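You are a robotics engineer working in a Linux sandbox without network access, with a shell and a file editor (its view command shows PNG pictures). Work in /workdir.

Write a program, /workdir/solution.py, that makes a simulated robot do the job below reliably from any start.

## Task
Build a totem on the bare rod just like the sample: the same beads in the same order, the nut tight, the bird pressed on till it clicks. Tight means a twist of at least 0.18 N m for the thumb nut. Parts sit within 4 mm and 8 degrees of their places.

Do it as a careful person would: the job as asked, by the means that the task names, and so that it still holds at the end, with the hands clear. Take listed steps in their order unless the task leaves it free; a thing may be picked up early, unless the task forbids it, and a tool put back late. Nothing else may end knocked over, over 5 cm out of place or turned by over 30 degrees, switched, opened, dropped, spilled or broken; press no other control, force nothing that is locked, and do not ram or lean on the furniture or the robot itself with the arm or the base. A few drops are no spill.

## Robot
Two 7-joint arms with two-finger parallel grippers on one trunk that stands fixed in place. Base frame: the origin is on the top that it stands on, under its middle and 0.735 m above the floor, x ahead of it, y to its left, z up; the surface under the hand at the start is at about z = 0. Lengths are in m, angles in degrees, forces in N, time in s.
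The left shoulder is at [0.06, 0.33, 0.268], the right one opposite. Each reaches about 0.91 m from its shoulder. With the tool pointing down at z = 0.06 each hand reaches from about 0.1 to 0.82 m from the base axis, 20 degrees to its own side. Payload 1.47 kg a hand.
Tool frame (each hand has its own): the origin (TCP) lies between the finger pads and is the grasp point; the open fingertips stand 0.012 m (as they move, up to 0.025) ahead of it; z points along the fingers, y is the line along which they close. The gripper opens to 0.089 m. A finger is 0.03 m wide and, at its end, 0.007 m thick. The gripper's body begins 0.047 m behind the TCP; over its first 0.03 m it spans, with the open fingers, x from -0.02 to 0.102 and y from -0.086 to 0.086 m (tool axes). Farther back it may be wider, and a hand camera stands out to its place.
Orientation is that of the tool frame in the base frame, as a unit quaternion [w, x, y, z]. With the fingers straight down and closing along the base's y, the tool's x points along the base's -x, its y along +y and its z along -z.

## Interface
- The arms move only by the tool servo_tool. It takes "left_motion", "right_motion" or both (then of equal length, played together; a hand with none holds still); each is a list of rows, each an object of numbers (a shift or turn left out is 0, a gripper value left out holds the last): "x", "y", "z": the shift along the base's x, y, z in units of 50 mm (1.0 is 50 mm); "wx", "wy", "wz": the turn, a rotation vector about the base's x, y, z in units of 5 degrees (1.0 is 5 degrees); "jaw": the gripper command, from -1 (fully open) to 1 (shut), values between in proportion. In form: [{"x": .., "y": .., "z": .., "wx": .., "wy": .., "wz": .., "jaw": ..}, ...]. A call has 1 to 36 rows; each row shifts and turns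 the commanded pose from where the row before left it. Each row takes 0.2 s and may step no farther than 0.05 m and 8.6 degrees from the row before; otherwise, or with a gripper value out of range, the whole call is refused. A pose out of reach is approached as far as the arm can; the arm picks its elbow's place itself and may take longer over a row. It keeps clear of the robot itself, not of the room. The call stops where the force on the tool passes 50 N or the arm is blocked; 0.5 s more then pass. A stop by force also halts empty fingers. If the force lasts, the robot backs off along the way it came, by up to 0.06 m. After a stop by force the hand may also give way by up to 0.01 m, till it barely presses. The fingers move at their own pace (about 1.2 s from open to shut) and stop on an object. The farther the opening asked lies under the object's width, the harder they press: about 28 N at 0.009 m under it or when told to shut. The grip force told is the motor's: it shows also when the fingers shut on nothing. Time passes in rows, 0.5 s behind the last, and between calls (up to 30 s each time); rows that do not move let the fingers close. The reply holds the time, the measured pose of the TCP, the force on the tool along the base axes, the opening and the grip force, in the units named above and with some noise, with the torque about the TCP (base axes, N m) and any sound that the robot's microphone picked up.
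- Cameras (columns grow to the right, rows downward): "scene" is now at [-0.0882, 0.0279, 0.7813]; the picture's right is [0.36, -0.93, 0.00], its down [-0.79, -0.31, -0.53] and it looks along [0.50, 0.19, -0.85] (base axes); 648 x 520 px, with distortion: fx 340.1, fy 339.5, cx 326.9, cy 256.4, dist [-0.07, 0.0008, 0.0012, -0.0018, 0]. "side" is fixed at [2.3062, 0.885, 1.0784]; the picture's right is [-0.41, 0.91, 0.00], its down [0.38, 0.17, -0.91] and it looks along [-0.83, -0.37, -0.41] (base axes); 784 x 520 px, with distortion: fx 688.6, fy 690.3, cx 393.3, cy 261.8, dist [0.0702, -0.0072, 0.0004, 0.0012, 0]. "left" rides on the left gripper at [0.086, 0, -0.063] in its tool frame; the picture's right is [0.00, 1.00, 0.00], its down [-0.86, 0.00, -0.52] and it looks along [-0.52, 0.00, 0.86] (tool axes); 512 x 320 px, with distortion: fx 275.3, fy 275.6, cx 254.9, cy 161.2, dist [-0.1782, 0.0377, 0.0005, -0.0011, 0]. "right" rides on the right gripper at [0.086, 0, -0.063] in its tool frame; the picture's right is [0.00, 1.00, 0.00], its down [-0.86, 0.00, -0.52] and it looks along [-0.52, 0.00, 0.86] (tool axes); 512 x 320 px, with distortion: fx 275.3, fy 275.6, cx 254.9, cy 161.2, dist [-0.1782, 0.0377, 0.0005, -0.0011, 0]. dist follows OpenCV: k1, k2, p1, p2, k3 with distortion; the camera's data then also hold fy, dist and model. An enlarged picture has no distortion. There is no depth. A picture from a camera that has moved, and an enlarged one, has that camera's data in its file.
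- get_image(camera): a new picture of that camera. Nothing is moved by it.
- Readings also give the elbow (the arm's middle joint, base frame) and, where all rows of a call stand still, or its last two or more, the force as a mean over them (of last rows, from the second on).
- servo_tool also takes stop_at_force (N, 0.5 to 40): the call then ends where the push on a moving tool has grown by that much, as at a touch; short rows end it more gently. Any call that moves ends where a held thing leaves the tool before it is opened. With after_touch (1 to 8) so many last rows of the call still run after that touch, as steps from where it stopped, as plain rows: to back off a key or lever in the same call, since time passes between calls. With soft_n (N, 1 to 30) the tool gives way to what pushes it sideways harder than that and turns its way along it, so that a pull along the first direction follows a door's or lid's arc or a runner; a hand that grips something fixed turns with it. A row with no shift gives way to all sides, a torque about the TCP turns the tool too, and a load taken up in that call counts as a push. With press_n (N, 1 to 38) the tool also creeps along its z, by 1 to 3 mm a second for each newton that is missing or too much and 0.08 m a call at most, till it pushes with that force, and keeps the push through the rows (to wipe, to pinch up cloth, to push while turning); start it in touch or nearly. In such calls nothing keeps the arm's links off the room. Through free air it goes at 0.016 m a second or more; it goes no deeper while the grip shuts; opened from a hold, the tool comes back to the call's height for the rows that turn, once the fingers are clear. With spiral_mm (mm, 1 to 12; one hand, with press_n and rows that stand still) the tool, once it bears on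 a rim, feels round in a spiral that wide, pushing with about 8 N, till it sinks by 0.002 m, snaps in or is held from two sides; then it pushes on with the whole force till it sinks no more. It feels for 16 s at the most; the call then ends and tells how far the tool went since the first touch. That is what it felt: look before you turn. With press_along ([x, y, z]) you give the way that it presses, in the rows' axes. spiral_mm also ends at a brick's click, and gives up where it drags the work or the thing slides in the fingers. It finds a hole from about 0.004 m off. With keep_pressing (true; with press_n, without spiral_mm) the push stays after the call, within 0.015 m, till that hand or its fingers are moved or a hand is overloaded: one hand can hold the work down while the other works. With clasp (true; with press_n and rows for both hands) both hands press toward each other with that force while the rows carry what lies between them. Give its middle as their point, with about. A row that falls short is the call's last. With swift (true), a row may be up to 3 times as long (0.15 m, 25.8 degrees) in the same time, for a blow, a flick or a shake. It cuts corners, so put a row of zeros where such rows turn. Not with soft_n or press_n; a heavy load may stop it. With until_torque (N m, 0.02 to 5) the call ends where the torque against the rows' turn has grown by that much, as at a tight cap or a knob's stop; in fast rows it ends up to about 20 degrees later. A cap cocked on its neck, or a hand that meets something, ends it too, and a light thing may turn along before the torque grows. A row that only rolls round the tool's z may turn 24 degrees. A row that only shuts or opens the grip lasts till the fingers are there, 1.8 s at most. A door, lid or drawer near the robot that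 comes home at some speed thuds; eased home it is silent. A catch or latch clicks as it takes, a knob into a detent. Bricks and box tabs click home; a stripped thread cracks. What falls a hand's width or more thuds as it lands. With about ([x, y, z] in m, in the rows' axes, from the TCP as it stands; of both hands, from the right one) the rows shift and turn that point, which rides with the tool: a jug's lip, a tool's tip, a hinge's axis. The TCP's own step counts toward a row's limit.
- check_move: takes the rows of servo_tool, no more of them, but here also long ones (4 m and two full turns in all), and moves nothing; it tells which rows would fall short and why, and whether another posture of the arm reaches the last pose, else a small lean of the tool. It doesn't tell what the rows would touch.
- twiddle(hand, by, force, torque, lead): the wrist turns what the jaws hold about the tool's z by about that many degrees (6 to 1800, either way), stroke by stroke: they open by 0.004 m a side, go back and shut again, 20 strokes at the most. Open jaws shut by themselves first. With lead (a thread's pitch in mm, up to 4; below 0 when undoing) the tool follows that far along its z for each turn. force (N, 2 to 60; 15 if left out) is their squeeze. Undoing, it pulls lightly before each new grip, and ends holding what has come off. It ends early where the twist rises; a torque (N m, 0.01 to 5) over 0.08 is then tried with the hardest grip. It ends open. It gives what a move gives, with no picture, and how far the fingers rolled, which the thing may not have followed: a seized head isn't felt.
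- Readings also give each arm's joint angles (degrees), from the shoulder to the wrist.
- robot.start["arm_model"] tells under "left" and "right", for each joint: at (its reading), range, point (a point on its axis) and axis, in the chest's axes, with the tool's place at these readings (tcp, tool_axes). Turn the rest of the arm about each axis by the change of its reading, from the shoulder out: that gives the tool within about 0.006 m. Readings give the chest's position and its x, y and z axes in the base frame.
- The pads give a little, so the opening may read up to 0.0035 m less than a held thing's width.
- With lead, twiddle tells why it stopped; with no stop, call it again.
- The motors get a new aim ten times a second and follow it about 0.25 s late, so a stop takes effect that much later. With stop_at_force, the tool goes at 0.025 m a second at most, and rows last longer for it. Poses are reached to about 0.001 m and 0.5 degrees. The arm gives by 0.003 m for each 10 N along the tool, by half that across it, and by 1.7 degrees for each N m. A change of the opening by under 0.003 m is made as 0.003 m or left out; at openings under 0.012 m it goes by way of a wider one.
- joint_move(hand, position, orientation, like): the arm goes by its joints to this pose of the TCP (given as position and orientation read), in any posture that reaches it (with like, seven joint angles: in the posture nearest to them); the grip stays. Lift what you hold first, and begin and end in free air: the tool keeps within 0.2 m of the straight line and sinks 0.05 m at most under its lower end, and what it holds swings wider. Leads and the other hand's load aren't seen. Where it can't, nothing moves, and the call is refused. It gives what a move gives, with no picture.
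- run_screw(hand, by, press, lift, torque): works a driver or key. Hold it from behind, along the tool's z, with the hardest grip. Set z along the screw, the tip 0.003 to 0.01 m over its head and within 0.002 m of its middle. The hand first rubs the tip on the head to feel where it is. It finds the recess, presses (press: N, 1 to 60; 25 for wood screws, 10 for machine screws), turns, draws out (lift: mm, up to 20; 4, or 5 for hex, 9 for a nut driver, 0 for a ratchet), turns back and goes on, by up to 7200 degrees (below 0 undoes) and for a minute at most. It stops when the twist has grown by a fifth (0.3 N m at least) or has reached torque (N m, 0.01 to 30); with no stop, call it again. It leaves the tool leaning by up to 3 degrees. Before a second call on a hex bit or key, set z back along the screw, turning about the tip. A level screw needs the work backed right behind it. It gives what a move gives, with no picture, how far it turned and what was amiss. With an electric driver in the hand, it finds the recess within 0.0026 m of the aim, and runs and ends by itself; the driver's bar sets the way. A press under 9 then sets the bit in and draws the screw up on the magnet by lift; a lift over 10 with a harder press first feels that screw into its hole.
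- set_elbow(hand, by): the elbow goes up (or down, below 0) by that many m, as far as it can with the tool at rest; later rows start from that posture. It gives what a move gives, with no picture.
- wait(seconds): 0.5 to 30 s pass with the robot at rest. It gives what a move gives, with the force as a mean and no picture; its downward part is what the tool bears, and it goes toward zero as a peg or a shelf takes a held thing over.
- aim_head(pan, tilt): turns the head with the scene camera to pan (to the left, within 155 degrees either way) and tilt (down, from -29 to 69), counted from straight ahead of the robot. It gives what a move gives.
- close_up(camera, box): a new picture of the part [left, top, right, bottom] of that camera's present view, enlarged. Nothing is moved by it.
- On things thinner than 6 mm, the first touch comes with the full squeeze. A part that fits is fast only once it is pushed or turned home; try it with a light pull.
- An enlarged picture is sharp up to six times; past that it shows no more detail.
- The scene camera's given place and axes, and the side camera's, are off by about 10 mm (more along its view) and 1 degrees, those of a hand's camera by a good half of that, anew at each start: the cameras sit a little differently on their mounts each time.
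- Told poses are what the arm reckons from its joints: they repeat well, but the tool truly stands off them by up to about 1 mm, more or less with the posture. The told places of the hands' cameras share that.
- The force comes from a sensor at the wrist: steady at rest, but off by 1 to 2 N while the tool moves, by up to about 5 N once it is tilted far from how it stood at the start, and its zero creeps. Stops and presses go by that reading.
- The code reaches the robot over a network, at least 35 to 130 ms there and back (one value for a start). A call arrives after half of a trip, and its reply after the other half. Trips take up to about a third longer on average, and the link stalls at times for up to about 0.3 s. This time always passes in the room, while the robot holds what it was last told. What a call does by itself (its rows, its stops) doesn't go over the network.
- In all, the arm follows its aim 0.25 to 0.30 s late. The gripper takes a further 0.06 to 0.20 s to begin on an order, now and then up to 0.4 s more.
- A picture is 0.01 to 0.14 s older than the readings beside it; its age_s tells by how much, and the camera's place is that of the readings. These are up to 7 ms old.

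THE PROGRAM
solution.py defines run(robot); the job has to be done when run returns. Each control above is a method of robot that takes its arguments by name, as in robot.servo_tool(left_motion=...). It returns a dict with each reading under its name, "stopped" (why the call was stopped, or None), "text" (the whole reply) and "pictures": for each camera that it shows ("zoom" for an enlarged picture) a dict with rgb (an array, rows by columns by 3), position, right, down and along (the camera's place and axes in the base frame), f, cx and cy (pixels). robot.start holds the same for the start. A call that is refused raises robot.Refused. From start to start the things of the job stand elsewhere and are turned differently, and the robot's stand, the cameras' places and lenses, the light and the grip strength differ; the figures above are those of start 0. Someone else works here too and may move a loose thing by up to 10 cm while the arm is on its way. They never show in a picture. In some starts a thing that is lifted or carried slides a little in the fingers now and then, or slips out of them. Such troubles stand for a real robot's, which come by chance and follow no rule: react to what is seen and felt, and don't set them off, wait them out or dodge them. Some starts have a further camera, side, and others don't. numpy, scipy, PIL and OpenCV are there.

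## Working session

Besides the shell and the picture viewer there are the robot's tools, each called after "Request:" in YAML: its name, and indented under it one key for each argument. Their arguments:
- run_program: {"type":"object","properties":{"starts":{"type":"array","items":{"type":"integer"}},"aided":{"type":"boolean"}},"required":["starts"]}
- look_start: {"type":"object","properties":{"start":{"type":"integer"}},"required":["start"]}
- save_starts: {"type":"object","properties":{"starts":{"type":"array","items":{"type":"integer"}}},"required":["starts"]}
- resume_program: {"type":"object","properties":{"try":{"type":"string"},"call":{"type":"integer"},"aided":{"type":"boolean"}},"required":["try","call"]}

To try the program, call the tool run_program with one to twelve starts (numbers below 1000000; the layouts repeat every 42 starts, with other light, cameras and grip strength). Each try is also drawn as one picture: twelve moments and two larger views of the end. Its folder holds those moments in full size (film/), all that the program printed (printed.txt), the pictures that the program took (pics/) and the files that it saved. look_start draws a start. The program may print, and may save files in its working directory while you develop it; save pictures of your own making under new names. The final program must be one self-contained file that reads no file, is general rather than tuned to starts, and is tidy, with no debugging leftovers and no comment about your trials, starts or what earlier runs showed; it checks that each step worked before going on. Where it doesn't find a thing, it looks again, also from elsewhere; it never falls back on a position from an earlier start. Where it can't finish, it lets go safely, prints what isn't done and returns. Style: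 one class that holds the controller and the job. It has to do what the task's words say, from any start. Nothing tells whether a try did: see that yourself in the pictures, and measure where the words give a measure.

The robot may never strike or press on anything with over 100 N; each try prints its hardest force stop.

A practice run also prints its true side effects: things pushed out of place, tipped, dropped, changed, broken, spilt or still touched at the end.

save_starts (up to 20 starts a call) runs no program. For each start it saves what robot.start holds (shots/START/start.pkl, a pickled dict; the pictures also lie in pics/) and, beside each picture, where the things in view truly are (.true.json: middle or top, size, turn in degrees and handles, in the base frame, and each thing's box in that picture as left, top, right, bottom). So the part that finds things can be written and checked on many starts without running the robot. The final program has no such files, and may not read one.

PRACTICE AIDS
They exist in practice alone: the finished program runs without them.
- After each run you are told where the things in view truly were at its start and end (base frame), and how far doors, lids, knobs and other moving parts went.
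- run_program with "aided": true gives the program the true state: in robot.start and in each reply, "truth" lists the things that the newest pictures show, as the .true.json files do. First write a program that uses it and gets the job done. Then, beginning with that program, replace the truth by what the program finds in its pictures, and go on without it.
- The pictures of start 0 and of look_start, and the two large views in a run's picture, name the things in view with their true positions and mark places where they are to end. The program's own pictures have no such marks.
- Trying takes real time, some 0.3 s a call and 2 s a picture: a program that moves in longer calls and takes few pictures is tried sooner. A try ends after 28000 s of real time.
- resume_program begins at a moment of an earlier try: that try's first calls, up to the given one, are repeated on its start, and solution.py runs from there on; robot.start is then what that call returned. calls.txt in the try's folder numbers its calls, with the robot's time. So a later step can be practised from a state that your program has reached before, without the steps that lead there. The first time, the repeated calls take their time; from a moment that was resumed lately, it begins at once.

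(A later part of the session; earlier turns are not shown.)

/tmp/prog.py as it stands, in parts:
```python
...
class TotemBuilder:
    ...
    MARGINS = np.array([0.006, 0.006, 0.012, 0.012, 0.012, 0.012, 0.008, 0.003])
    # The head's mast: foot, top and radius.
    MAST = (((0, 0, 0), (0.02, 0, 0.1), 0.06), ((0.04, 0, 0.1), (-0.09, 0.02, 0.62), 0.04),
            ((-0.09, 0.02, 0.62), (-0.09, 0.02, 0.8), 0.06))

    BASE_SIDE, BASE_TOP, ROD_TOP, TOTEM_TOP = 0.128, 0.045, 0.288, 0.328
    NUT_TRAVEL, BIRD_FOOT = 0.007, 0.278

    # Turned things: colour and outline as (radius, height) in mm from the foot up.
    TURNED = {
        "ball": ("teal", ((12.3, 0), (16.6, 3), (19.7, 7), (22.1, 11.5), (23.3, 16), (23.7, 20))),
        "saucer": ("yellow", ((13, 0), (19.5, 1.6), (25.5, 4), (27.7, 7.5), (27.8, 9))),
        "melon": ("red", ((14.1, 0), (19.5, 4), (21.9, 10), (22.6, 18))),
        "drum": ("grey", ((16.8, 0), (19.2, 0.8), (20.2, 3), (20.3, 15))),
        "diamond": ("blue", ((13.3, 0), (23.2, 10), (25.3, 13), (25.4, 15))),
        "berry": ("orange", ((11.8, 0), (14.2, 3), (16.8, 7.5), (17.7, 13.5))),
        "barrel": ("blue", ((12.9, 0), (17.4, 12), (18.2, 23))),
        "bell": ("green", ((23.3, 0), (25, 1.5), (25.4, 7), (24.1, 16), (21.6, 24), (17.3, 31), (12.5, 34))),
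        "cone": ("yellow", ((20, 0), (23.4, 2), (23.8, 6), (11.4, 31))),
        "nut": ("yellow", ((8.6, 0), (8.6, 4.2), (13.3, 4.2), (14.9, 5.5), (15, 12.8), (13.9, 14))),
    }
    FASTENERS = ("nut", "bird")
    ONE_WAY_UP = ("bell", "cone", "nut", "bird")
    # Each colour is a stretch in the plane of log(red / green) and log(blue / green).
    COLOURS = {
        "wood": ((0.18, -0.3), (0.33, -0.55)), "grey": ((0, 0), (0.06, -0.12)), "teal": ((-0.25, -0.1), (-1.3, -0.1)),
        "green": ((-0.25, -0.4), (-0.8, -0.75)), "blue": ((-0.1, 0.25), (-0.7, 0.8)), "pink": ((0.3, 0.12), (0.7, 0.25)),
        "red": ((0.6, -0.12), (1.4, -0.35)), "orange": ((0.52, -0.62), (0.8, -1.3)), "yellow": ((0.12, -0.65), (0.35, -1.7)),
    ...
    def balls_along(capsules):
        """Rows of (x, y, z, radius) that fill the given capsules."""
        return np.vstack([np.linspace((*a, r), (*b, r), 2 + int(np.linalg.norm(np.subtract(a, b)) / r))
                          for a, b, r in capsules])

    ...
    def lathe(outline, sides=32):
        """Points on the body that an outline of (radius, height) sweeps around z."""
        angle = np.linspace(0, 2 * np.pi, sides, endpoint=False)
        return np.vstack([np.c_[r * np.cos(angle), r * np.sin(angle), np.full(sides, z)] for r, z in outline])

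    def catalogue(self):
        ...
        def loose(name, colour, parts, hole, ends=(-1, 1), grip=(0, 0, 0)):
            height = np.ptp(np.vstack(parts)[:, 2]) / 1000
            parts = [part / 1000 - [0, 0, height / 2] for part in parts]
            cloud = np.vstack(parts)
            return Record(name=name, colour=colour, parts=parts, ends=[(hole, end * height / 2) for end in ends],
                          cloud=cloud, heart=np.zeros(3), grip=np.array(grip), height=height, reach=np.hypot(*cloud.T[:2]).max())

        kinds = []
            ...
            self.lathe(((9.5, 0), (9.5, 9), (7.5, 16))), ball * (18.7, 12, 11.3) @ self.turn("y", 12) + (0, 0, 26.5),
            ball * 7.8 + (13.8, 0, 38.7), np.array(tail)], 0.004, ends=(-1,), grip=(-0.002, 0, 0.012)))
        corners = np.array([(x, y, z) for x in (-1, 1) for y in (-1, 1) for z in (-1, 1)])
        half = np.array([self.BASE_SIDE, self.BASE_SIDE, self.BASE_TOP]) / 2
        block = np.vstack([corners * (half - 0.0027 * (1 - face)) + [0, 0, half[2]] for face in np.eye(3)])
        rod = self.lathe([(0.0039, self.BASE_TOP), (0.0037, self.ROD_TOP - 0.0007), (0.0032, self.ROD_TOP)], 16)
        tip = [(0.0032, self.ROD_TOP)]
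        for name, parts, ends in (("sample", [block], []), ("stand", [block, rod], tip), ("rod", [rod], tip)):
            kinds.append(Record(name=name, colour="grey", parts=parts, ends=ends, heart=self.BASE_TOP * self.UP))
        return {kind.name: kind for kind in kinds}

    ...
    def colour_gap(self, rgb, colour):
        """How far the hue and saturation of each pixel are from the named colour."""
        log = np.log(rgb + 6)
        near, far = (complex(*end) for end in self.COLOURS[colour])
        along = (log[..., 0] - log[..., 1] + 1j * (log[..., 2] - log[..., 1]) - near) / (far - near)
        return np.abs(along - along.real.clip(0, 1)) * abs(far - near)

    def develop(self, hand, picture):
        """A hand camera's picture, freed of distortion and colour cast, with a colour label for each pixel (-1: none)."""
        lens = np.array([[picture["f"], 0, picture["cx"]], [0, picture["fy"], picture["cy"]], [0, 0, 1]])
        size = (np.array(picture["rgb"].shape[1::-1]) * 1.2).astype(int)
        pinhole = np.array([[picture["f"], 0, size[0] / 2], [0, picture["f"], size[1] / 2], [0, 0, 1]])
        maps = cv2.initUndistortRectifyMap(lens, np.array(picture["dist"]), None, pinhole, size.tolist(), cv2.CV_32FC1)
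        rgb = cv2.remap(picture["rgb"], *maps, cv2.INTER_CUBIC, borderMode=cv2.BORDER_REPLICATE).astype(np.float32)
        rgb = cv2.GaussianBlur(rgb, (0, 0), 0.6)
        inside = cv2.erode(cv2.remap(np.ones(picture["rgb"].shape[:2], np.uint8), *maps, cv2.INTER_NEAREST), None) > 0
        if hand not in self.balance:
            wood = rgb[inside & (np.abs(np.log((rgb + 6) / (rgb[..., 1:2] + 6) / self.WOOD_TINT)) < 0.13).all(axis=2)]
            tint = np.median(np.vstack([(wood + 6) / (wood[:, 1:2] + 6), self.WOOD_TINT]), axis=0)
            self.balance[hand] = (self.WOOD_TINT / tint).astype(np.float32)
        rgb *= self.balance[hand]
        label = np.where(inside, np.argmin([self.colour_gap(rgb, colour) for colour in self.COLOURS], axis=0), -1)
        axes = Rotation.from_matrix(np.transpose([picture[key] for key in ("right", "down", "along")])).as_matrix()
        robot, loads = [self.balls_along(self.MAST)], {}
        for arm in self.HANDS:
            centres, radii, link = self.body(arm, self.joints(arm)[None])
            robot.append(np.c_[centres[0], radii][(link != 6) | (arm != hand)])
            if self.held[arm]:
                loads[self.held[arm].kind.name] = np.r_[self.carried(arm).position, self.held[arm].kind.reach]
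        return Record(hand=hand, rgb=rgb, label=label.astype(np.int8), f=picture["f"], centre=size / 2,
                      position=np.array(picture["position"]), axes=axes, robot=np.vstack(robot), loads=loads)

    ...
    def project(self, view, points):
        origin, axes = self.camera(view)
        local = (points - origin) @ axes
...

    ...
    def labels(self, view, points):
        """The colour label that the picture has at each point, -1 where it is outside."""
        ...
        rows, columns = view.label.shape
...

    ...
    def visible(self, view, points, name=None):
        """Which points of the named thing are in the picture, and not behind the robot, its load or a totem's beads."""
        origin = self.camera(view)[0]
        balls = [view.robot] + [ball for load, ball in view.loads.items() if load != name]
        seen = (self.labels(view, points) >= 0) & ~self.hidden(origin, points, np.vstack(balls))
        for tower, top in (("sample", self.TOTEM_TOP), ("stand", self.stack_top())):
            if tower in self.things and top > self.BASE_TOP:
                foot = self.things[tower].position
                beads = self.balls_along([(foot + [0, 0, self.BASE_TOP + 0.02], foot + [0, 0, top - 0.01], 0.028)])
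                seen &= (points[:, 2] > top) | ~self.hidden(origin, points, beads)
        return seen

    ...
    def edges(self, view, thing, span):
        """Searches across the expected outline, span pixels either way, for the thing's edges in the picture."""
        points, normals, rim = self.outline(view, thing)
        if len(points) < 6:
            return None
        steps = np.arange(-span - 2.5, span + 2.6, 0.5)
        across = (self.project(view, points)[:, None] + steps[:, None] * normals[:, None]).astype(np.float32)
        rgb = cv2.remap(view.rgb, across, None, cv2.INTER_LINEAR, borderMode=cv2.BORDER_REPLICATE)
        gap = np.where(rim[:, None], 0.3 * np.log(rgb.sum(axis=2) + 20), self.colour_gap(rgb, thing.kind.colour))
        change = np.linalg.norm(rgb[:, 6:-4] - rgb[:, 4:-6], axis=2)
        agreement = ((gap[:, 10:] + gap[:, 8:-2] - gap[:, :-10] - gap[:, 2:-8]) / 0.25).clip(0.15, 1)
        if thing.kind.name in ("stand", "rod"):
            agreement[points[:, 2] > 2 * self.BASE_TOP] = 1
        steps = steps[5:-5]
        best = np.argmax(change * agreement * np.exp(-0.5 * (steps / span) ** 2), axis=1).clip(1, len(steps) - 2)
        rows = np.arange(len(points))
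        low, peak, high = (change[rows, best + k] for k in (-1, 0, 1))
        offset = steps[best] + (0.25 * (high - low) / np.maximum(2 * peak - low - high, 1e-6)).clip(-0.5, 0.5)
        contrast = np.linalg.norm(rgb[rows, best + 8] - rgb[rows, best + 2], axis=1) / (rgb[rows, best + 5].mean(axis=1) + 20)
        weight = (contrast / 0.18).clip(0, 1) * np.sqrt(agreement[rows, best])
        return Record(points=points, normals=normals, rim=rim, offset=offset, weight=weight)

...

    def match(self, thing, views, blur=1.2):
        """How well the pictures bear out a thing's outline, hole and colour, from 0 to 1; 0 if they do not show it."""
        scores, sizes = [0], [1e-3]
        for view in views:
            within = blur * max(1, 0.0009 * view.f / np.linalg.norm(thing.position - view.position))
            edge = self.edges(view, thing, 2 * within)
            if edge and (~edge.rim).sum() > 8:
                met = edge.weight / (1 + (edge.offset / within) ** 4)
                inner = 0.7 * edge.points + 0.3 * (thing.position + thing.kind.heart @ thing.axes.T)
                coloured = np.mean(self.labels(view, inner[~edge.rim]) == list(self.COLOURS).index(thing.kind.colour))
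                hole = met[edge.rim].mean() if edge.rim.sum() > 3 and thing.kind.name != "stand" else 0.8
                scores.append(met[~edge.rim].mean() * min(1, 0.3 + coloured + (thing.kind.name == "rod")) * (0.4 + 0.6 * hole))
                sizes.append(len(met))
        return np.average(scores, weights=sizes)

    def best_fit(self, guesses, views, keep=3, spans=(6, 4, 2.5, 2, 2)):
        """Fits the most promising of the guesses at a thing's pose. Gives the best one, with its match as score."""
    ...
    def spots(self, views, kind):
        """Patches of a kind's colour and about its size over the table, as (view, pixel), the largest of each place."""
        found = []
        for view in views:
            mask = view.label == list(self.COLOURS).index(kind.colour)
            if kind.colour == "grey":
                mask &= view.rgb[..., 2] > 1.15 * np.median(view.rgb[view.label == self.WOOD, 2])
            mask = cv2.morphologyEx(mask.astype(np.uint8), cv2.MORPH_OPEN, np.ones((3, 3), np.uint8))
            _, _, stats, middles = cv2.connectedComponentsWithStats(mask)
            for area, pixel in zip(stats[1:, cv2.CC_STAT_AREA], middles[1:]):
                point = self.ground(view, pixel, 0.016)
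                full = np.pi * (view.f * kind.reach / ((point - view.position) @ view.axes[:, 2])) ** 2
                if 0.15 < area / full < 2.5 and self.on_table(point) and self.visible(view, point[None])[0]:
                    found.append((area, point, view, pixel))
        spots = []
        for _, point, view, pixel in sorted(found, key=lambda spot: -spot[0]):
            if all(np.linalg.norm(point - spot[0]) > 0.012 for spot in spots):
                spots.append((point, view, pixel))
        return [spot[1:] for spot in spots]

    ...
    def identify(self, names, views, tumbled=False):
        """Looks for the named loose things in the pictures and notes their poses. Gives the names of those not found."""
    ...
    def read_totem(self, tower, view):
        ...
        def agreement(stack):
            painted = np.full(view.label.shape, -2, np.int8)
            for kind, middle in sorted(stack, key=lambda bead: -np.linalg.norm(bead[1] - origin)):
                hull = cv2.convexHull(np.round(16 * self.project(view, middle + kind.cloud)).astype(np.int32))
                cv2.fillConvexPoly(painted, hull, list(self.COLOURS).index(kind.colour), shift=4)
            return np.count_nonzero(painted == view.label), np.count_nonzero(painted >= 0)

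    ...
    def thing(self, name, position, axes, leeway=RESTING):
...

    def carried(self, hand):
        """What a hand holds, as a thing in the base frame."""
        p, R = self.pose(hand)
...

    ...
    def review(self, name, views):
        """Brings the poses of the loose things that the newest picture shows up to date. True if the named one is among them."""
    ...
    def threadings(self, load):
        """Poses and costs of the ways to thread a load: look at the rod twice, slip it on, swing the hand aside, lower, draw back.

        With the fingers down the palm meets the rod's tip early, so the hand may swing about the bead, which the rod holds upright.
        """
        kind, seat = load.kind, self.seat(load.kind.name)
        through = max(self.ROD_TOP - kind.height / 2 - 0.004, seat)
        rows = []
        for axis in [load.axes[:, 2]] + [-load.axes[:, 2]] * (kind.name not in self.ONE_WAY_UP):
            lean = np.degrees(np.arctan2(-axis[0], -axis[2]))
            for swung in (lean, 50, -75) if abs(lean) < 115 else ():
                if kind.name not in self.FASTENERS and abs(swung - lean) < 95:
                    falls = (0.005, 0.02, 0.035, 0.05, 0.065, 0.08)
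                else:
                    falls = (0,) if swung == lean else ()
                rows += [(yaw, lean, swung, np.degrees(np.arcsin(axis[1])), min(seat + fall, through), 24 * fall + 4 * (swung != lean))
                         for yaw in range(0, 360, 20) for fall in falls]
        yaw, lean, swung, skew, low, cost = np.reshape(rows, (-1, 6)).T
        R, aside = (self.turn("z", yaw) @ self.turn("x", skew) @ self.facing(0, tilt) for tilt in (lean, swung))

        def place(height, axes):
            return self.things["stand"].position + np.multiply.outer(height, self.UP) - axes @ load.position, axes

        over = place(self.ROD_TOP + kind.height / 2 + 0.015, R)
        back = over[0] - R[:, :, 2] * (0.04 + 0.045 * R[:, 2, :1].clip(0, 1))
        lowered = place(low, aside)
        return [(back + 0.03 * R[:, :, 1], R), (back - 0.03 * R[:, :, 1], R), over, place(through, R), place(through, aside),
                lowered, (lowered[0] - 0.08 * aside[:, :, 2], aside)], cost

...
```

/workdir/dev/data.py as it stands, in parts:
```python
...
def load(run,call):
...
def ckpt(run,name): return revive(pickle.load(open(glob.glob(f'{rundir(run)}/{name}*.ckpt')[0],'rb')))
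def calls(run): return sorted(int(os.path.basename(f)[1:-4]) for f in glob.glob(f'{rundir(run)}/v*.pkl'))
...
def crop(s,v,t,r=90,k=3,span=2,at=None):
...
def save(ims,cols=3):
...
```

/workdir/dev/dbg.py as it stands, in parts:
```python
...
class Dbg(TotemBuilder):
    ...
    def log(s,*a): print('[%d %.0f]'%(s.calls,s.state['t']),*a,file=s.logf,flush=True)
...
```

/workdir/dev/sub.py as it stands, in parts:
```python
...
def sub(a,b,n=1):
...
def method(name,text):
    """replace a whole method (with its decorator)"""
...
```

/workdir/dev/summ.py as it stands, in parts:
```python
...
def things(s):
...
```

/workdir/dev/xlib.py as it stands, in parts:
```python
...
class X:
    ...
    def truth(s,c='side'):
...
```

```bash
cd /workdir/dev; python3 -c "
import pickle,numpy as np
np.set_printoptions(precision=2,suppress=True,linewidth=200)
m=pickle.load(open('mounts.pkl','rb'))
for k,v in m.items():
    print(k,{h:(x[:3]*1000,np.degrees(x[3:])) for h,x in v.items()} if isinstance(v,dict) else v)
"; cat t.py | head -40; ls /workdir/runs/023_start0 | head -50; cat /workdir/runs/031_start0/calls.txt | head -32 | cut -c1-150
```

```text
0 {'left': (array([ 5.44,  5.55, 11.08]), array([-0.71,  0.22, -0.42])), 'right': (array([ -1.55,  -2.92, -13.48]), array([0.07, 0.14, 0.41]))}
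3 {'left': (array([-0.58, -1.51, -5.14]), array([ 0.29,  0.29, -0.08])), 'right': (array([-4.84, -0.12, -1.55]), array([-0.65,  0.51, -0.72]))}
5 {'left': (array([ 5.32, -3.34, -3.53]), array([-0.91, -0.14, -0.33])), 'right': (array([-0.23, -3.6 ,  5.47]), array([-0.02,  0.02, -0.13]))}
9 {'left': (array([ 0.69,  6.55, -5.66]), array([0.1 , 0.26, 0.06])), 'right': (array([ 0.27, -0.71,  3.81]), array([-0.41,  0.08, -0.74]))}
14 {'left': (array([4.79, 0.14, 0.69]), array([ 0.01, -0.42, -0.48])), 'right': (array([-1.9 , -4.41,  2.66]), array([ 0.16, -0.37,  0.01]))}
19 {'left': (array([7.18, 1.5 , 8.14]), array([ 0.35,  0.18, -0.  ])), 'right': (array([-4.53, -4.04, -2.5 ]), array([-0.06,  0.05, -0.06]))}
26 {'left': (array([ 3.01, -2.85, 11.46]), array([-0.09, -0.19, -0.12])), 'right': (array([-2.88,  1.61,  7.97]), array([-0.67,  0.45, -0.45]))}
31 {'left': (array([  0.63,  -0.3 , -15.23]), array([-0.32, -0.01, -0.21])), 'right': (array([10.77, -7.38, -4.75]), array([-0.04,  0.31,  0.05]))}
from data import *
s,v=load('031_start22',43); s.review('ball',[v]); t=s.things['ball']
u=s.best_fit([s.thing('ball',t.position*[1,1,0]+[0,0,.02],np.eye(3))],[v]); print(u.score,u.position)
ims=[crop(s,v,t,k=2),crop(s,v,u,k=2)]
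run='031_start22'; C=calls(run)[:6]; V=[load(run,c)[1] for c in C]; s=ckpt(run,'30_ball')
for n in('nut','bird','drum'):
  t=s.things[n]
  for v in V:
    e=s.edges(v,t,2.4)
    if e is None: continue
    met=e.weight/(1+(e.offset/1.2)**4); inner=.7*e.points+.3*t.position
    print(n,v.call,'outline %.2f w %.2f hole %.2f col %.2f'%(met[~e.rim].mean(),e.weight.mean(),met[e.rim].mean() if e.rim.any() else -1,np.mean(s.labels(v,inner[~e.rim])==list(s.COLOURS).index(t.kind.colour))))
    if n!='drum' and len(ims)<12: ims.append(crop(s,v,t,r=20,k=9))
save(ims,4)
L1.pkl
L1.png
L2.pkl
L2.png
L3.pkl
L3.png
R1.pkl
R1.png
R2.pkl
R2.png
ball_at.pkl
ball_at.png
ball_grip.pkl
ball_grip.png
ball_over.pkl
ball_over.png
ball_pre.pkl
ball_pre.png
bell_at.pkl
bell_at.png
bell_grip.pkl
bell_grip.png
bell_on.pkl
bell_on.png
bell_over.pkl
bell_over.png
bell_pre.pkl
bell_pre.png
berry_at.pkl
berry_at.png
berry_grip.pkl
berry_grip.png
berry_on.pkl
berry_on.png
berry_over.pkl
berry_over.png
berry_pre.pkl
berry_pre.png
bird_look.pkl
bird_look.png
calls.txt
drum_at.pkl
drum_at.png
drum_grip.pkl
drum_grip.png
drum_on.pkl
drum_on.png
drum_over.pkl
drum_over.png
drum_pre.pkl
1 2.1 s servo_tool
2 4.9 s joint_move
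3 7.7 s joint_move
4 10.4 s joint_move
5 10.5 s get_image
6 13.4 s joint_move
7 16.0 s joint_move
8 18.6 s joint_move
9 18.6 s get_image
10 22.1 s joint_move
11 23.5 s joint_move
12 25.0 s joint_move
13 26.6 s joint_move
14 27.9 s joint_move
15 29.9 s joint_move
16 31.1 s joint_move
17 31.2 s get_image
18 33.5 s joint_move
19 33.5 s get_image
20 36.0 s joint_move
21 36.0 s get_image
22 37.9 s joint_move
23 39.6 s joint_move
24 39.7 s get_image
25 46.5 s joint_move
26 47.8 s joint_move
27 47.9 s get_image
28 50.4 s joint_move
29 52.0 s joint_move
30 52.0 s get_image
31 56.5 s servo_tool
32 57.9 s joint_move
```

```bash
cd /workdir/dev; grep -rh "snap" /workdir/runs/*/printed.txt /workdir/runs/*/log.txt 2>/dev/null | cut -c1-250 | head -8; cat > t.py <<'E'
from data import *
run='031_start22'; C=calls(run)[:6]; V=[load(run,c)[1] for c in C]; s=ckpt(run,'30_ball')
for n in('nut','drum'):
  t=s.things[n]
  for v in V:
    e=s.edges(v,t,2.4)
    if e is None: continue
    inner=.7*e.points+.3*t.position; uv=s.project(v,inner[~e.rim]).round().astype(int)
    px=v.rgb[uv[:,1],uv[:,0]]
    u=s.project(v,t.position).astype(int); around=v.rgb[max(u[1]-25,0):u[1]+25,max(u[0]-25,0):u[0]+25].reshape(-1,3)
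    print(n,v.call,len(uv),'inner',np.median(px,0).round(),'around',np.median(around,0).round(),np.bincount(s.labels(v,inner[~e.rim])+1,minlength=10))
E
python3 t.py
```

```text
209 servo l 370.3 [0.3824, 0.1989, 0.315] F [1.8, 0.1, 19.1] T [-0.02, 0.05, 0.18] o 0.062 27.5 ['heard: snap']
nut 5 27 inner [146. 106.  36.] around [200. 160. 108.] [ 0  0  0  0  0  0  0  0  0 27]
nut 9 26 inner [169. 132.  50.] around [187. 151. 106.] [ 0  0  0  0  0  0  0  0  0 26]
nut 17 26 inner [254. 246. 211.] around [207. 171. 127.] [ 0  6 20  0  0  0  0  0  0  0]
nut 25 35 inner [228. 182.  73.] around [212. 172. 118.] [ 0  0  0  0  0  0  0  0  0 35]
drum 5 27 inner [214. 203. 191.] around [190. 155. 106.] [ 0  0 27  0  0  0  0  0  0  0]
drum 9 25 inner [209. 200. 188.] around [167. 138.  99.] [ 0  1 24  0  0  0  0  0  0  0]
drum 17 42 inner [221. 211. 197.] around [174. 140.  98.] [ 0  7 35  0  0  0  0  0  0  0]
drum 20 49 inner [223. 215. 199.] around [169. 134.  89.] [ 0  0 49  0  0  0  0  0  0  0]
drum 22 40 inner [244. 236. 223.] around [188. 151. 101.] [ 0  0 40  0  0  0  0  0  0  0]
drum 25 47 inner [260. 254. 240.] around [203. 169. 122.] [ 0  0 47  0  0  0  0  0  0  0]
```

```bash
cd /workdir/dev; cat > e.py <<'E'
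from sub import *
# colours: the nut may glare white
sub('''            return Record(name=name, colour=colour, parts=parts, ends=[(hole, end * height / 2) for end in ends],
                          cloud=cloud, heart=np.zeros(3), grip=np.array(grip), height=height, reach=np.hypot(*cloud.T[:2]).max())
''','''            return Record(name=name, colours=[list(self.COLOURS).index(word) for word in colour.split()], parts=parts,
                          ends=[(hole, end * height / 2) for end in ends], cloud=cloud, heart=np.zeros(3),
                          grip=np.array(grip), height=height, reach=np.hypot(*cloud.T[:2]).max())
''')
sub('Record(name=name, colour="grey", parts','Record(name=name, colours=[self.GREY], parts')
sub('"nut": ("yellow", (','"nut": ("yellow grey", (')
sub('# Turned things: colour and outline as (radius, height) in mm from the foot up.','# Turned things: colours (brass may glare) and outline as (radius, height) in mm from the foot up.')
sub('''        """How far the hue and saturation of each pixel are from the named colour."""''','''        """How far the hue and saturation of each pixel are from the colour with this number."""''')
sub('for end in self.COLOURS[colour])','for end in list(self.COLOURS.values())[colour])')
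sub('[self.colour_gap(rgb, colour) for colour in self.COLOURS]','[self.colour_gap(rgb, colour) for colour in range(len(self.COLOURS))]')
sub('''        gap = np.where(rim[:, None], 0.3 * np.log(rgb.sum(axis=2) + 20), self.colour_gap(rgb, thing.kind.colour))
''','''        gap = np.min([self.colour_gap(rgb, colour) for colour in thing.kind.colours], axis=0)
        gap[rim] = 0.3 * np.log(rgb[rim].sum(axis=2) + 20)
''')
sub('''            mask = view.label == list(self.COLOURS).index(kind.colour)
            if kind.colour == "grey":''','''            mask = view.label == kind.colours[0]
            if kind.colours[0] == self.GREY:''')
sub('hull, list(self.COLOURS).index(kind.colour), shift=4)','hull, kind.colours[0], shift=4)')
method('match','''    def match(self, thing, views, blur=1.2):
        """How well the pictures bear out a thing's outline, colour and open hole, from 0 to 1; 0 if they do not show it."""
        outline, hole = [0] * 5, [0.3] * 2
        for view in views:
            within = blur * max(1, 0.0009 * view.f / np.linalg.norm(thing.position - view.position))
            edge = self.edges(view, thing, 2 * within)
            if edge and (~edge.rim).sum() > 8:
                met = edge.weight / (1 + (edge.offset / within) ** 4)
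                inner = 0.7 * edge.points + 0.3 * (thing.position + thing.kind.heart @ thing.axes.T)
                coloured = np.isin(self.labels(view, inner[~edge.rim]), thing.kind.colours).mean()
                outline += list(met[~edge.rim] * min(1, 0.3 + coloured + (thing.kind.name == "rod")))
                hole += list(met[edge.rim])
        open_hole = thing.kind.name in self.TURNED and thing.leeway is not self.THREADED
        return np.mean(outline) * (0.2 + 0.8 * np.mean(hole) if open_hole else 0.9)
''')
sub('''                beads = self.balls_along([(foot + [0, 0, self.BASE_TOP + 0.02], foot + [0, 0, top - 0.01], 0.028)])
''','''                beads = self.balls_along([(foot + [0, 0, self.BASE_TOP + 0.02], foot + [0, 0, top - 0.01], 0.028)])
                beads[beads[:, 2] > self.ROD_TOP, 3] = 0.042
''')
sub("24 * fall + 4 * (swung != lean))","100 * fall + 8 * (swung != lean))")
E
python3 e.py; cat > t.py <<'E'
from data import *
for run in('031_start22','031_start0','031_start3','031_start19'):
  C=calls(run)[:6]; V=[load(run,c)[1] for c in C]; s=ckpt(run,'??_ball')
  print(run,' '.join('%s %.2f'%(n[:4],s.match(t,V)) for n,t in s.things.items()))
  for n in list(s.things):
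    if n not in('stand','sample'): del s.things[n]
  print('  missing',s.identify([*s.TURNED,'bird'],V),' '.join('%s %.2f/%.0f'%(n[:4],t.score,1000*np.linalg.norm(t.position[:2]-s.truth[n]['centre'][:2])) for n,t in s.things.items() if n in s.truth))
s,v=load('031_start22',43); print(s.review('ball',[v])); t=s.things['ball']; print(t.score,t.position,t.axes[:,2])
E
python3 t.py
```

```text
031_start22 samp 0.72 stan 0.75 diam 0.83 drum 0.82 ball 0.80 sauc 0.79 melo 0.79 berr 0.68 bell 0.82 barr 0.68 cone 0.73 bird 0.57 nut 0.58
  missing [] samp 0.67/1 stan 0.74/1 diam 0.84/1 drum 0.82/1 bell 0.81/3 ball 0.80/2 melo 0.80/3 sauc 0.79/2 cone 0.73/1 berr 0.67/2 barr 0.67/1 nut 0.58/1 bird 0.57/2
031_start0 samp 0.61 stan 0.58 bell 0.71 nut 0.67 bird 0.32 ball 0.57 sauc 0.69 melo 0.65 barr 0.56 berr 0.66 diam 0.74 cone 0.55 drum 0.58
  missing [] samp 0.61/2 stan 0.69/2 diam 0.74/0 bell 0.72/2 sauc 0.68/1 berr 0.67/1 nut 0.66/2 melo 0.65/2 drum 0.58/2 ball 0.57/1 cone 0.57/1 barr 0.56/1 bird 0.48/2
031_start3 samp 0.71 stan 0.65 melo 0.76 sauc 0.77 nut 0.68 ball 0.69 bell 0.68 berr 0.65 cone 0.67 drum 0.73 barr 0.74 diam 0.77 bird 0.55
  missing [] samp 0.68/2 stan 0.52/1 sauc 0.77/1 melo 0.76/2 diam 0.76/1 barr 0.74/1 drum 0.72/1 bell 0.69/3 ball 0.68/1 nut 0.68/1 cone 0.68/1 berr 0.65/3 bird 0.55/2
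031_start19 samp 0.74 stan 0.72 diam 0.92 bell 0.82 sauc 0.81 melo 0.85 drum 0.86 barr 0.84 berr 0.76 cone 0.72 ball 0.72 bird 0.60 nut 0.58
  missing [] samp 0.68/1 stan 0.65/1 diam 0.91/1 melo 0.85/2 barr 0.85/2 drum 0.85/1 sauc 0.81/2 bell 0.81/2 berr 0.75/1 cone 0.72/2 ball 0.71/2 bird 0.61/3 nut 0.58/2
True
0.7606275911223723 [0.4872 0.1629 0.02  ] [ 0. -0.  1.]
```

```bash
cd /workdir/dev; cat > t.py <<'E'
from data import *
ims=[]
for run,cs in(('031_start3',(34,89,118,247,250,254,259)),):
  for c in cs:
    s,v=load(run,c)
    t=s.things.get('bird') or s.carried('left')
    t=s.best_fit([s.thing('bird',t.position,t.axes,t.leeway)],[v],spans=(8,4,2.5,2,2))
    d=np.linalg.norm(t.position-v.position); r=int(v.f*.042/d); print(c,round(t.score,2),round(d,2))
    ims.append(cv2.resize(crop(s,v,t,r=r,k=max(2,360//(2*r)+1)),(360,360),interpolation=cv2.INTER_AREA))
s,v=load('031_start3',276); ims.append(cv2.resize(v.rgb.clip(0,255).astype(np.uint8)[:,120:500],(360,360)))
save(ims,4)
E
python3 t.py
```

```text
34 0.51 0.23
89 0.49 0.2
118 0.36 0.35
247 0.62 0.17
250 0.48 0.11
254 0.62 0.1
259 0.55 0.1
```

View /tmp/m.png

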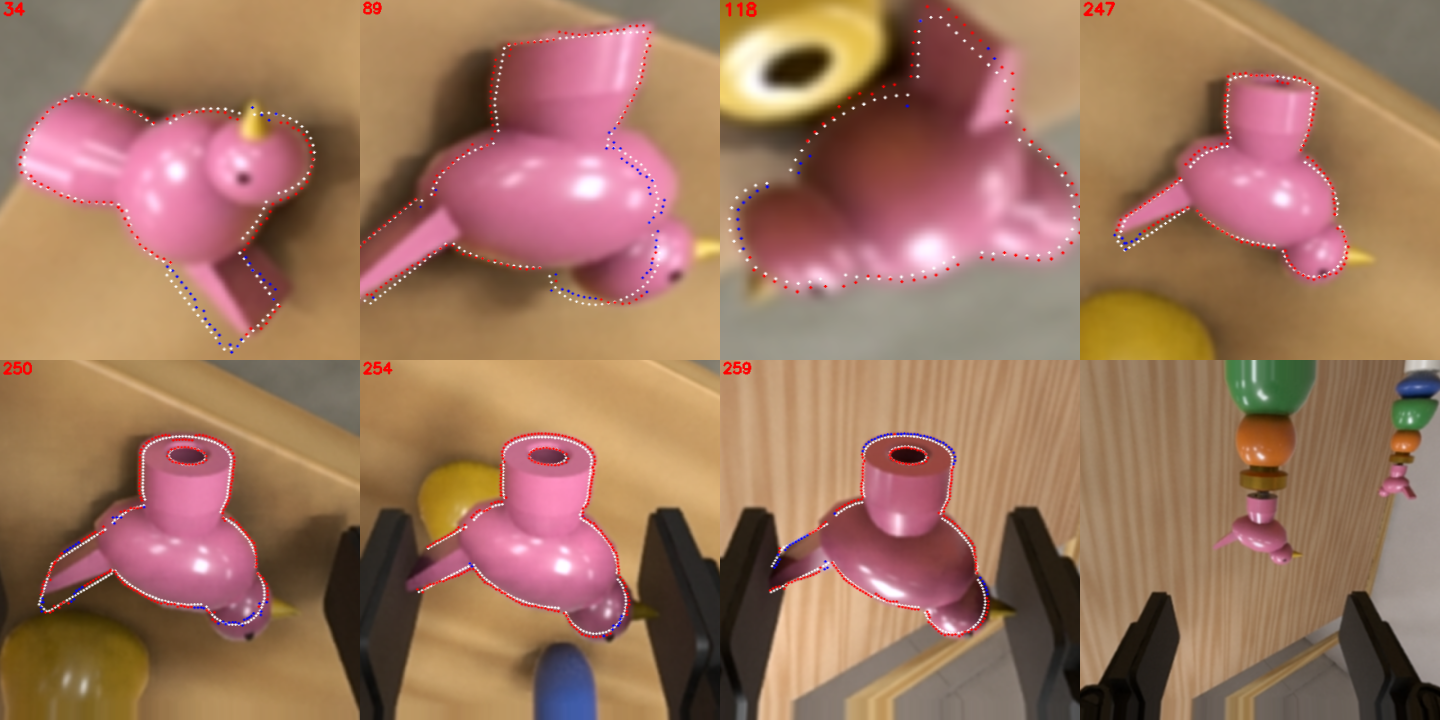

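```bash
cd /workdir/dev; cat > birdfit.py <<'E'
from data import *
from scipy.optimize import least_squares
from scipy.spatial.transform import Rotation as Ro
from scipy.sparse import lil_matrix
items=[]
for run in('031_start3','031_start19'):
  for c in calls(run)[8:]:
    s,v=load(run,c)
    t=s.things.get('bird') or (s.carried('left') if s.held['left'] and s.held['left'].kind.name=='bird' else None)
    if t is None: continue
    d=np.linalg.norm(t.position-v.position)
    if d>.27 or not s.visible(v,t.position+1.2*t.kind.cloud[::7]@t.axes.T,'bird').mean()>.85: continue
    t=s.best_fit([s.thing('bird',t.position,t.axes,t.leeway)],[v],spans=(8,4,2.5,2,2))
    if t.score<.3: continue
    k=4; u=s.project(v,t.position); r=int(v.f*.05/d); x0,y0=(u-r).astype(int).clip(0); 
    big=cv2.resize(v.rgb[y0:y0+2*r,x0:x0+2*r],None,fx=k,fy=k,interpolation=cv2.INTER_LINEAR)
    lg=np.log(big+6); m=((lg[...,2]-lg[...,1]>-.12)&(lg[...,0]-lg[...,1]>.25)&(big.sum(2)>120)).astype(np.uint8)
    m=cv2.morphologyEx(m,cv2.MORPH_OPEN,np.ones((5,5),np.uint8))
    cs=cv2.findContours(m,cv2.RETR_EXTERNAL,cv2.CHAIN_APPROX_NONE)[0]; c_=max(cs,key=cv2.contourArea)[:,0]
    pts=(c_[np.linspace(0,len(c_)-1,120).astype(int)]+.5)/k-.5+[x0,y0]
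    items.append((s,v,t,pts)); print(run,c,round(d,2),round(t.score,2))
ball=TB.lathe([(np.sin(a),np.cos(a)) for a in np.linspace(0,np.pi,13)],24)
names='r1 h1 r2 a b c tilt bx bz hx hz hr tx0 tz0 tx1 tz1 w0 w1 th0 th1 wx wy wz wa wb wc wt'.split()
p0=np.array([9.5,9,7.5,18.7,10,11.3,12,0,26.5,13.8,38.7,7.8,-17,26,-32.5,38.5,6,6,1.5,1.5,-3,8,28,15,4,8,12.])
def parts(p):
    q=Record(**dict(zip(names,p))); T=TB.turn
    n=np.array([q.tz1-q.tz0,-(q.tx1-q.tx0)]); n/=np.linalg.norm(n)
    tail=np.array([(x+sd*th*n[0],y*w,z+sd*th*n[1]) for x,z,w,th in((q.tx0,q.tz0,q.w0,q.th0),(q.tx1,q.tz1,q.w1,q.th1)) for y in(-1,1) for sd in(-1,1)])
    P=[TB.lathe(((q.r1,0),(q.r1,q.h1),(q.r2,17))),ball*(q.a,q.b,q.c)@T('y',q.tilt)+(q.bx,0,q.bz),ball*q.hr+(q.hx,0,q.hz),tail]
    P+=[ball*(q.wa,q.wb,q.wc)@T('y',q.wt)+(q.wx,sd*q.wy,q.wz) for sd in(-1,1)]
    return [x/1000-[0,0,.02325] for x in P]
def hulls(P,it,d):
    s,v,t,pts=it; R=Ro.from_rotvec(d[3:6]*.02).as_matrix()@t.axes
    return [cv2.convexHull(s.project(v,t.position+d[:3]/1000+x@R.T).astype(np.float32),returnPoints=False).ravel() for x in P],[s.project(v,t.position+d[:3]/1000+x@R.T) for x in P]
def res(x):
    P=parts(x[:len(p0)]); out=[]
    for it,d in zip(items,x[len(p0):].reshape(-1,7)):
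        best=np.full(len(it[3]),1e9)
        for o,px in zip(*hulls(P,it,d)):
            h=px[o]; e=np.roll(h,-1,0)-h; n=e[:,::-1]*[1,-1]/(np.linalg.norm(e,axis=1)[:,None]+1e-9)
            best=np.minimum(best,(it[3]@n.T-(h*n).sum(1)).max(1))
        dist=np.linalg.norm(it[2].position-it[1].position)
        out+=[(best-d[6])*dist/it[1].f*1000,d[:3]*[.2,.2,.8],d[3:6]*.2,d[6:]*2]
    return np.concatenate(out+[(x[:len(p0)]-p0)*.15])
N=len(items); S=lil_matrix((127*N+len(p0),len(p0)+7*N),dtype=int); S[:,:len(p0)]=1
for i in range(N): S[127*i:127*i+127,len(p0)+7*i:len(p0)+7*i+7]=1
r=least_squares(res,np.r_[p0,np.zeros(7*N)],jac_sparsity=S,loss='cauchy',f_scale=.4,diff_step=None,max_nfev=60,x_scale=1.)
print({n:round(v,1) for n,v in zip(names,r.x.tolist())},np.median(np.abs(r.fun)),np.median(np.abs(res(np.r_[p0,np.zeros(7*N)]))))
ims=[]; P=parts(r.x[:len(p0)])
for it,d in list(zip(items,r.x[len(p0):].reshape(-1,7)))[:12]:
    s,v,t,pts=it; k=6; im=cv2.resize(v.rgb.clip(0,255).astype(np.uint8),None,fx=k,fy=k,interpolation=cv2.INTER_CUBIC)
    for o,px in zip(*hulls(P,it,d)): cv2.polylines(im,[((px[o]+.5)*k).astype(np.int32)],True,(255,255,255),1,cv2.LINE_AA)
    for q in pts: cv2.circle(im,tuple(((q+.5)*k).astype(int).tolist()),2,(0,0,255),-1)
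    u=(s.project(v,t.position)*k).astype(int); rr=int(k*v.f*.042/np.linalg.norm(t.position-v.position)); 
    ims.append(cv2.resize(im[max(u[1]-rr,0):u[1]+rr,max(u[0]-rr,0):u[0]+rr],(360,360),interpolation=cv2.INTER_AREA))
save(ims,4)
E
time python3 birdfit.py
```

```text
031_start3 34 0.23 0.51
031_start3 41 0.23 0.52
031_start3 89 0.2 0.49
031_start3 96 0.2 0.49
031_start3 247 0.17 0.62
031_start3 250 0.11 0.48
031_start3 252 0.11 0.48
031_start3 254 0.1 0.62
031_start3 257 0.1 0.53
031_start3 259 0.1 0.55
031_start3 266 0.1 0.54
031_start3 268 0.1 0.54
031_start19 94 0.18 0.42
031_start19 101 0.18 0.31
031_start19 171 0.23 0.48
031_start19 178 0.23 0.46
031_start19 195 0.27 0.47
031_start19 202 0.27 0.47
031_start19 249 0.17 0.61
031_start19 252 0.11 0.42
031_start19 254 0.11 0.44
031_start19 256 0.1 0.59
031_start19 260 0.1 0.5
031_start19 262 0.1 0.48
{'r1': 9.8, 'h1': 9.0, 'r2': 7.5, 'a': 19.4, 'b': 10.8, 'c': 12.0, 'tilt': 11.6, 'bx': -1.1, 'bz': 25.3, 'hx': 14.4, 'hz': 40.0, 'hr': 8.2, 'tx0': -17.5, 'tz0': 26.8, 'tx1': -32.1, 'tz1': 38.6, 'w0': 6.0, 'w1': 5.9, 'th0': 1.8, 'th1': 1.2, 'wx': -0.2, 'wy': 7.0, 'wz': 27.9, 'wa': 14.5, 'wb': 3.8, 'wc': 8.1, 'wt': 12.7} 0.39476009129890055 1.1228716337838753
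real	1m13.083s
user	1m13.842s
sys	0m1.038s
```

View /tmp/m.png

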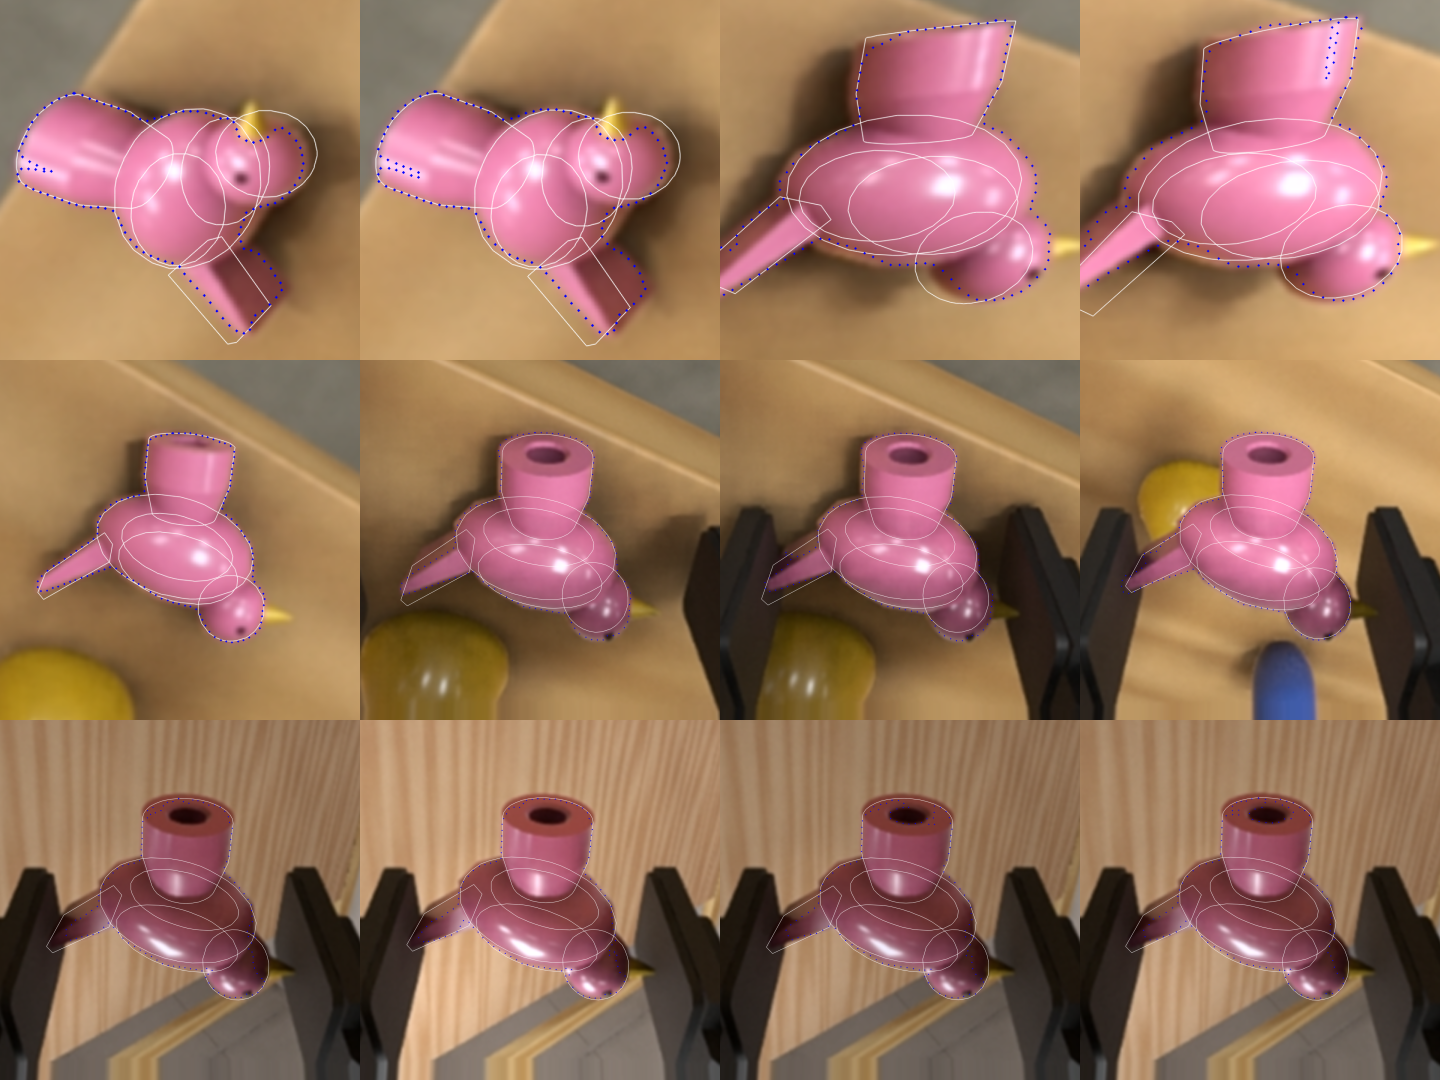

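```bash
cd /workdir/dev; python3 - <<'E'
s=open('birdfit.py').read()
a=s.index('def res(x)'); b=s.index('ims=[]; P=')
s=s[:a]+'''def one(P,it,d):
    best=np.full(len(it[3]),1e9)
    for o,px in zip(*hulls(P,it,d)):
        h=px[o]; e=np.roll(h,-1,0)-h; n=e[:,::-1]*[1,-1]/(np.linalg.norm(e,axis=1)[:,None]+1e-9)
        best=np.minimum(best,(it[3]@n.T-(h*n).sum(1)).max(1))
    return (best-d[6])*np.linalg.norm(it[2].position-it[1].position)/it[1].f*1000
items=[it for it in items if it[1].call not in(41,96,252,266,268,101,178,202,260)]
N=len(items); M=len(p0); x=np.r_[p0,np.zeros(7*N)]; x0=x.copy(); W=np.r_[np.full(M,.3),np.tile([.3,.3,.6,.05,.05,.05,3],N)]**2
for sc in(3,3,2,2,1.5,1,1,.7,.7,.5,.5,.5,.4,.4,.4):
    H=np.diag(W); g=W*(x-x0); P=parts(x[:M]); Ps=[parts(x[:M]+.1*e) for e in np.eye(M)]; al=[]
    for i,it in enumerate(items):
        d=x[M+7*i:M+7*i+7]; r0=one(P,it,d); J=np.zeros((120,len(x)))
        J[:,:M]=np.array([one(Q,it,d)-r0 for Q in Ps]).T/.1; J[:,M+7*i:M+7*i+7]=np.array([one(P,it,d+.1*e)-r0 for e in np.eye(7)]).T/.1
        w=1/(1+(r0/sc)**2)**2; H=H+J.T*w@J; g=g+J.T*w@r0; al+=list(abs(r0))
    x-=np.linalg.solve(H,g)
r=Record(x=x)
print({n:round(v,1) for n,v in zip(names,r.x.tolist())},np.median(al))
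for it,d in zip(items,x[M:].reshape(-1,7)):
    R=Ro.from_rotvec(d[3:6]*.02).as_matrix()@it[2].axes; print(it[1].call,Ro.from_matrix(R).as_euler('ZXZ',degrees=True).round(1),(it[2].position*1000+d[:3]).round(1),d[6].round(2))
'''+s[b:]
open('birdfit.py','w').write(s.replace("; print(run,c,round(d,2),round(t.score,2))",""))
E
time python3 birdfit.py
```

```text
{'r1': 10.0, 'h1': 9.8, 'r2': 7.8, 'a': 19.6, 'b': 11.6, 'c': 11.9, 'tilt': 9.6, 'bx': -0.9, 'bz': 25.3, 'hx': 15.0, 'hz': 39.5, 'hr': 8.2, 'tx0': -17.9, 'tz0': 28.8, 'tx1': -32.6, 'tz1': 39.1, 'w0': 5.6, 'w1': 7.0, 'th0': 3.0, 'th1': 0.7, 'wx': 0.0, 'wy': 7.1, 'wz': 27.8, 'wa': 15.8, 'wb': 2.2, 'wc': 8.8, 'wt': 13.1} 0.21307033516434473
34 [-111.1   83.2   10.9] [550.1 -63.2  11.7] -0.1
89 [-110.5   82.2    8.2] [546.8 -65.2  12. ] 0.08
247 [-110.7   82.8    6.7] [545.6 -63.9  11.6] -0.04
250 [-110.9   81.3    8.9] [546.5 -64.   12.7] 0.06
254 [-111.8   80.2    9.8] [546.2 -63.   91.6] -0.01
257 [167.8   4.3  15.8] [463.  185.4 331.1] -0.11
259 [162.6   3.2  20.2] [522.  174.9 334. ] -0.1
94 [-138.4   82.2   11.6] [618.1   4.8  12.2] 0.11
171 [-142.5   83.8   -2. ] [617.7   6.2  12.5] 0.06
195 [-140.1   80.4    8.2] [617.6   2.9  11.7] -0.1
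249 [-137.7   83.4    7.4] [617.9   7.1  12.4] 0.16
254 [-137.7   81.8    8.5] [617.9   6.7  13.5] 0.11
256 [-137.8   82.3    8.7] [617.6   6.6  94. ] -0.01
262 [ 82.6   1.  119.5] [479.7 157.9 333.9] -0.08
real	0m21.099s
user	0m30.502s
sys	0m1.051s
```

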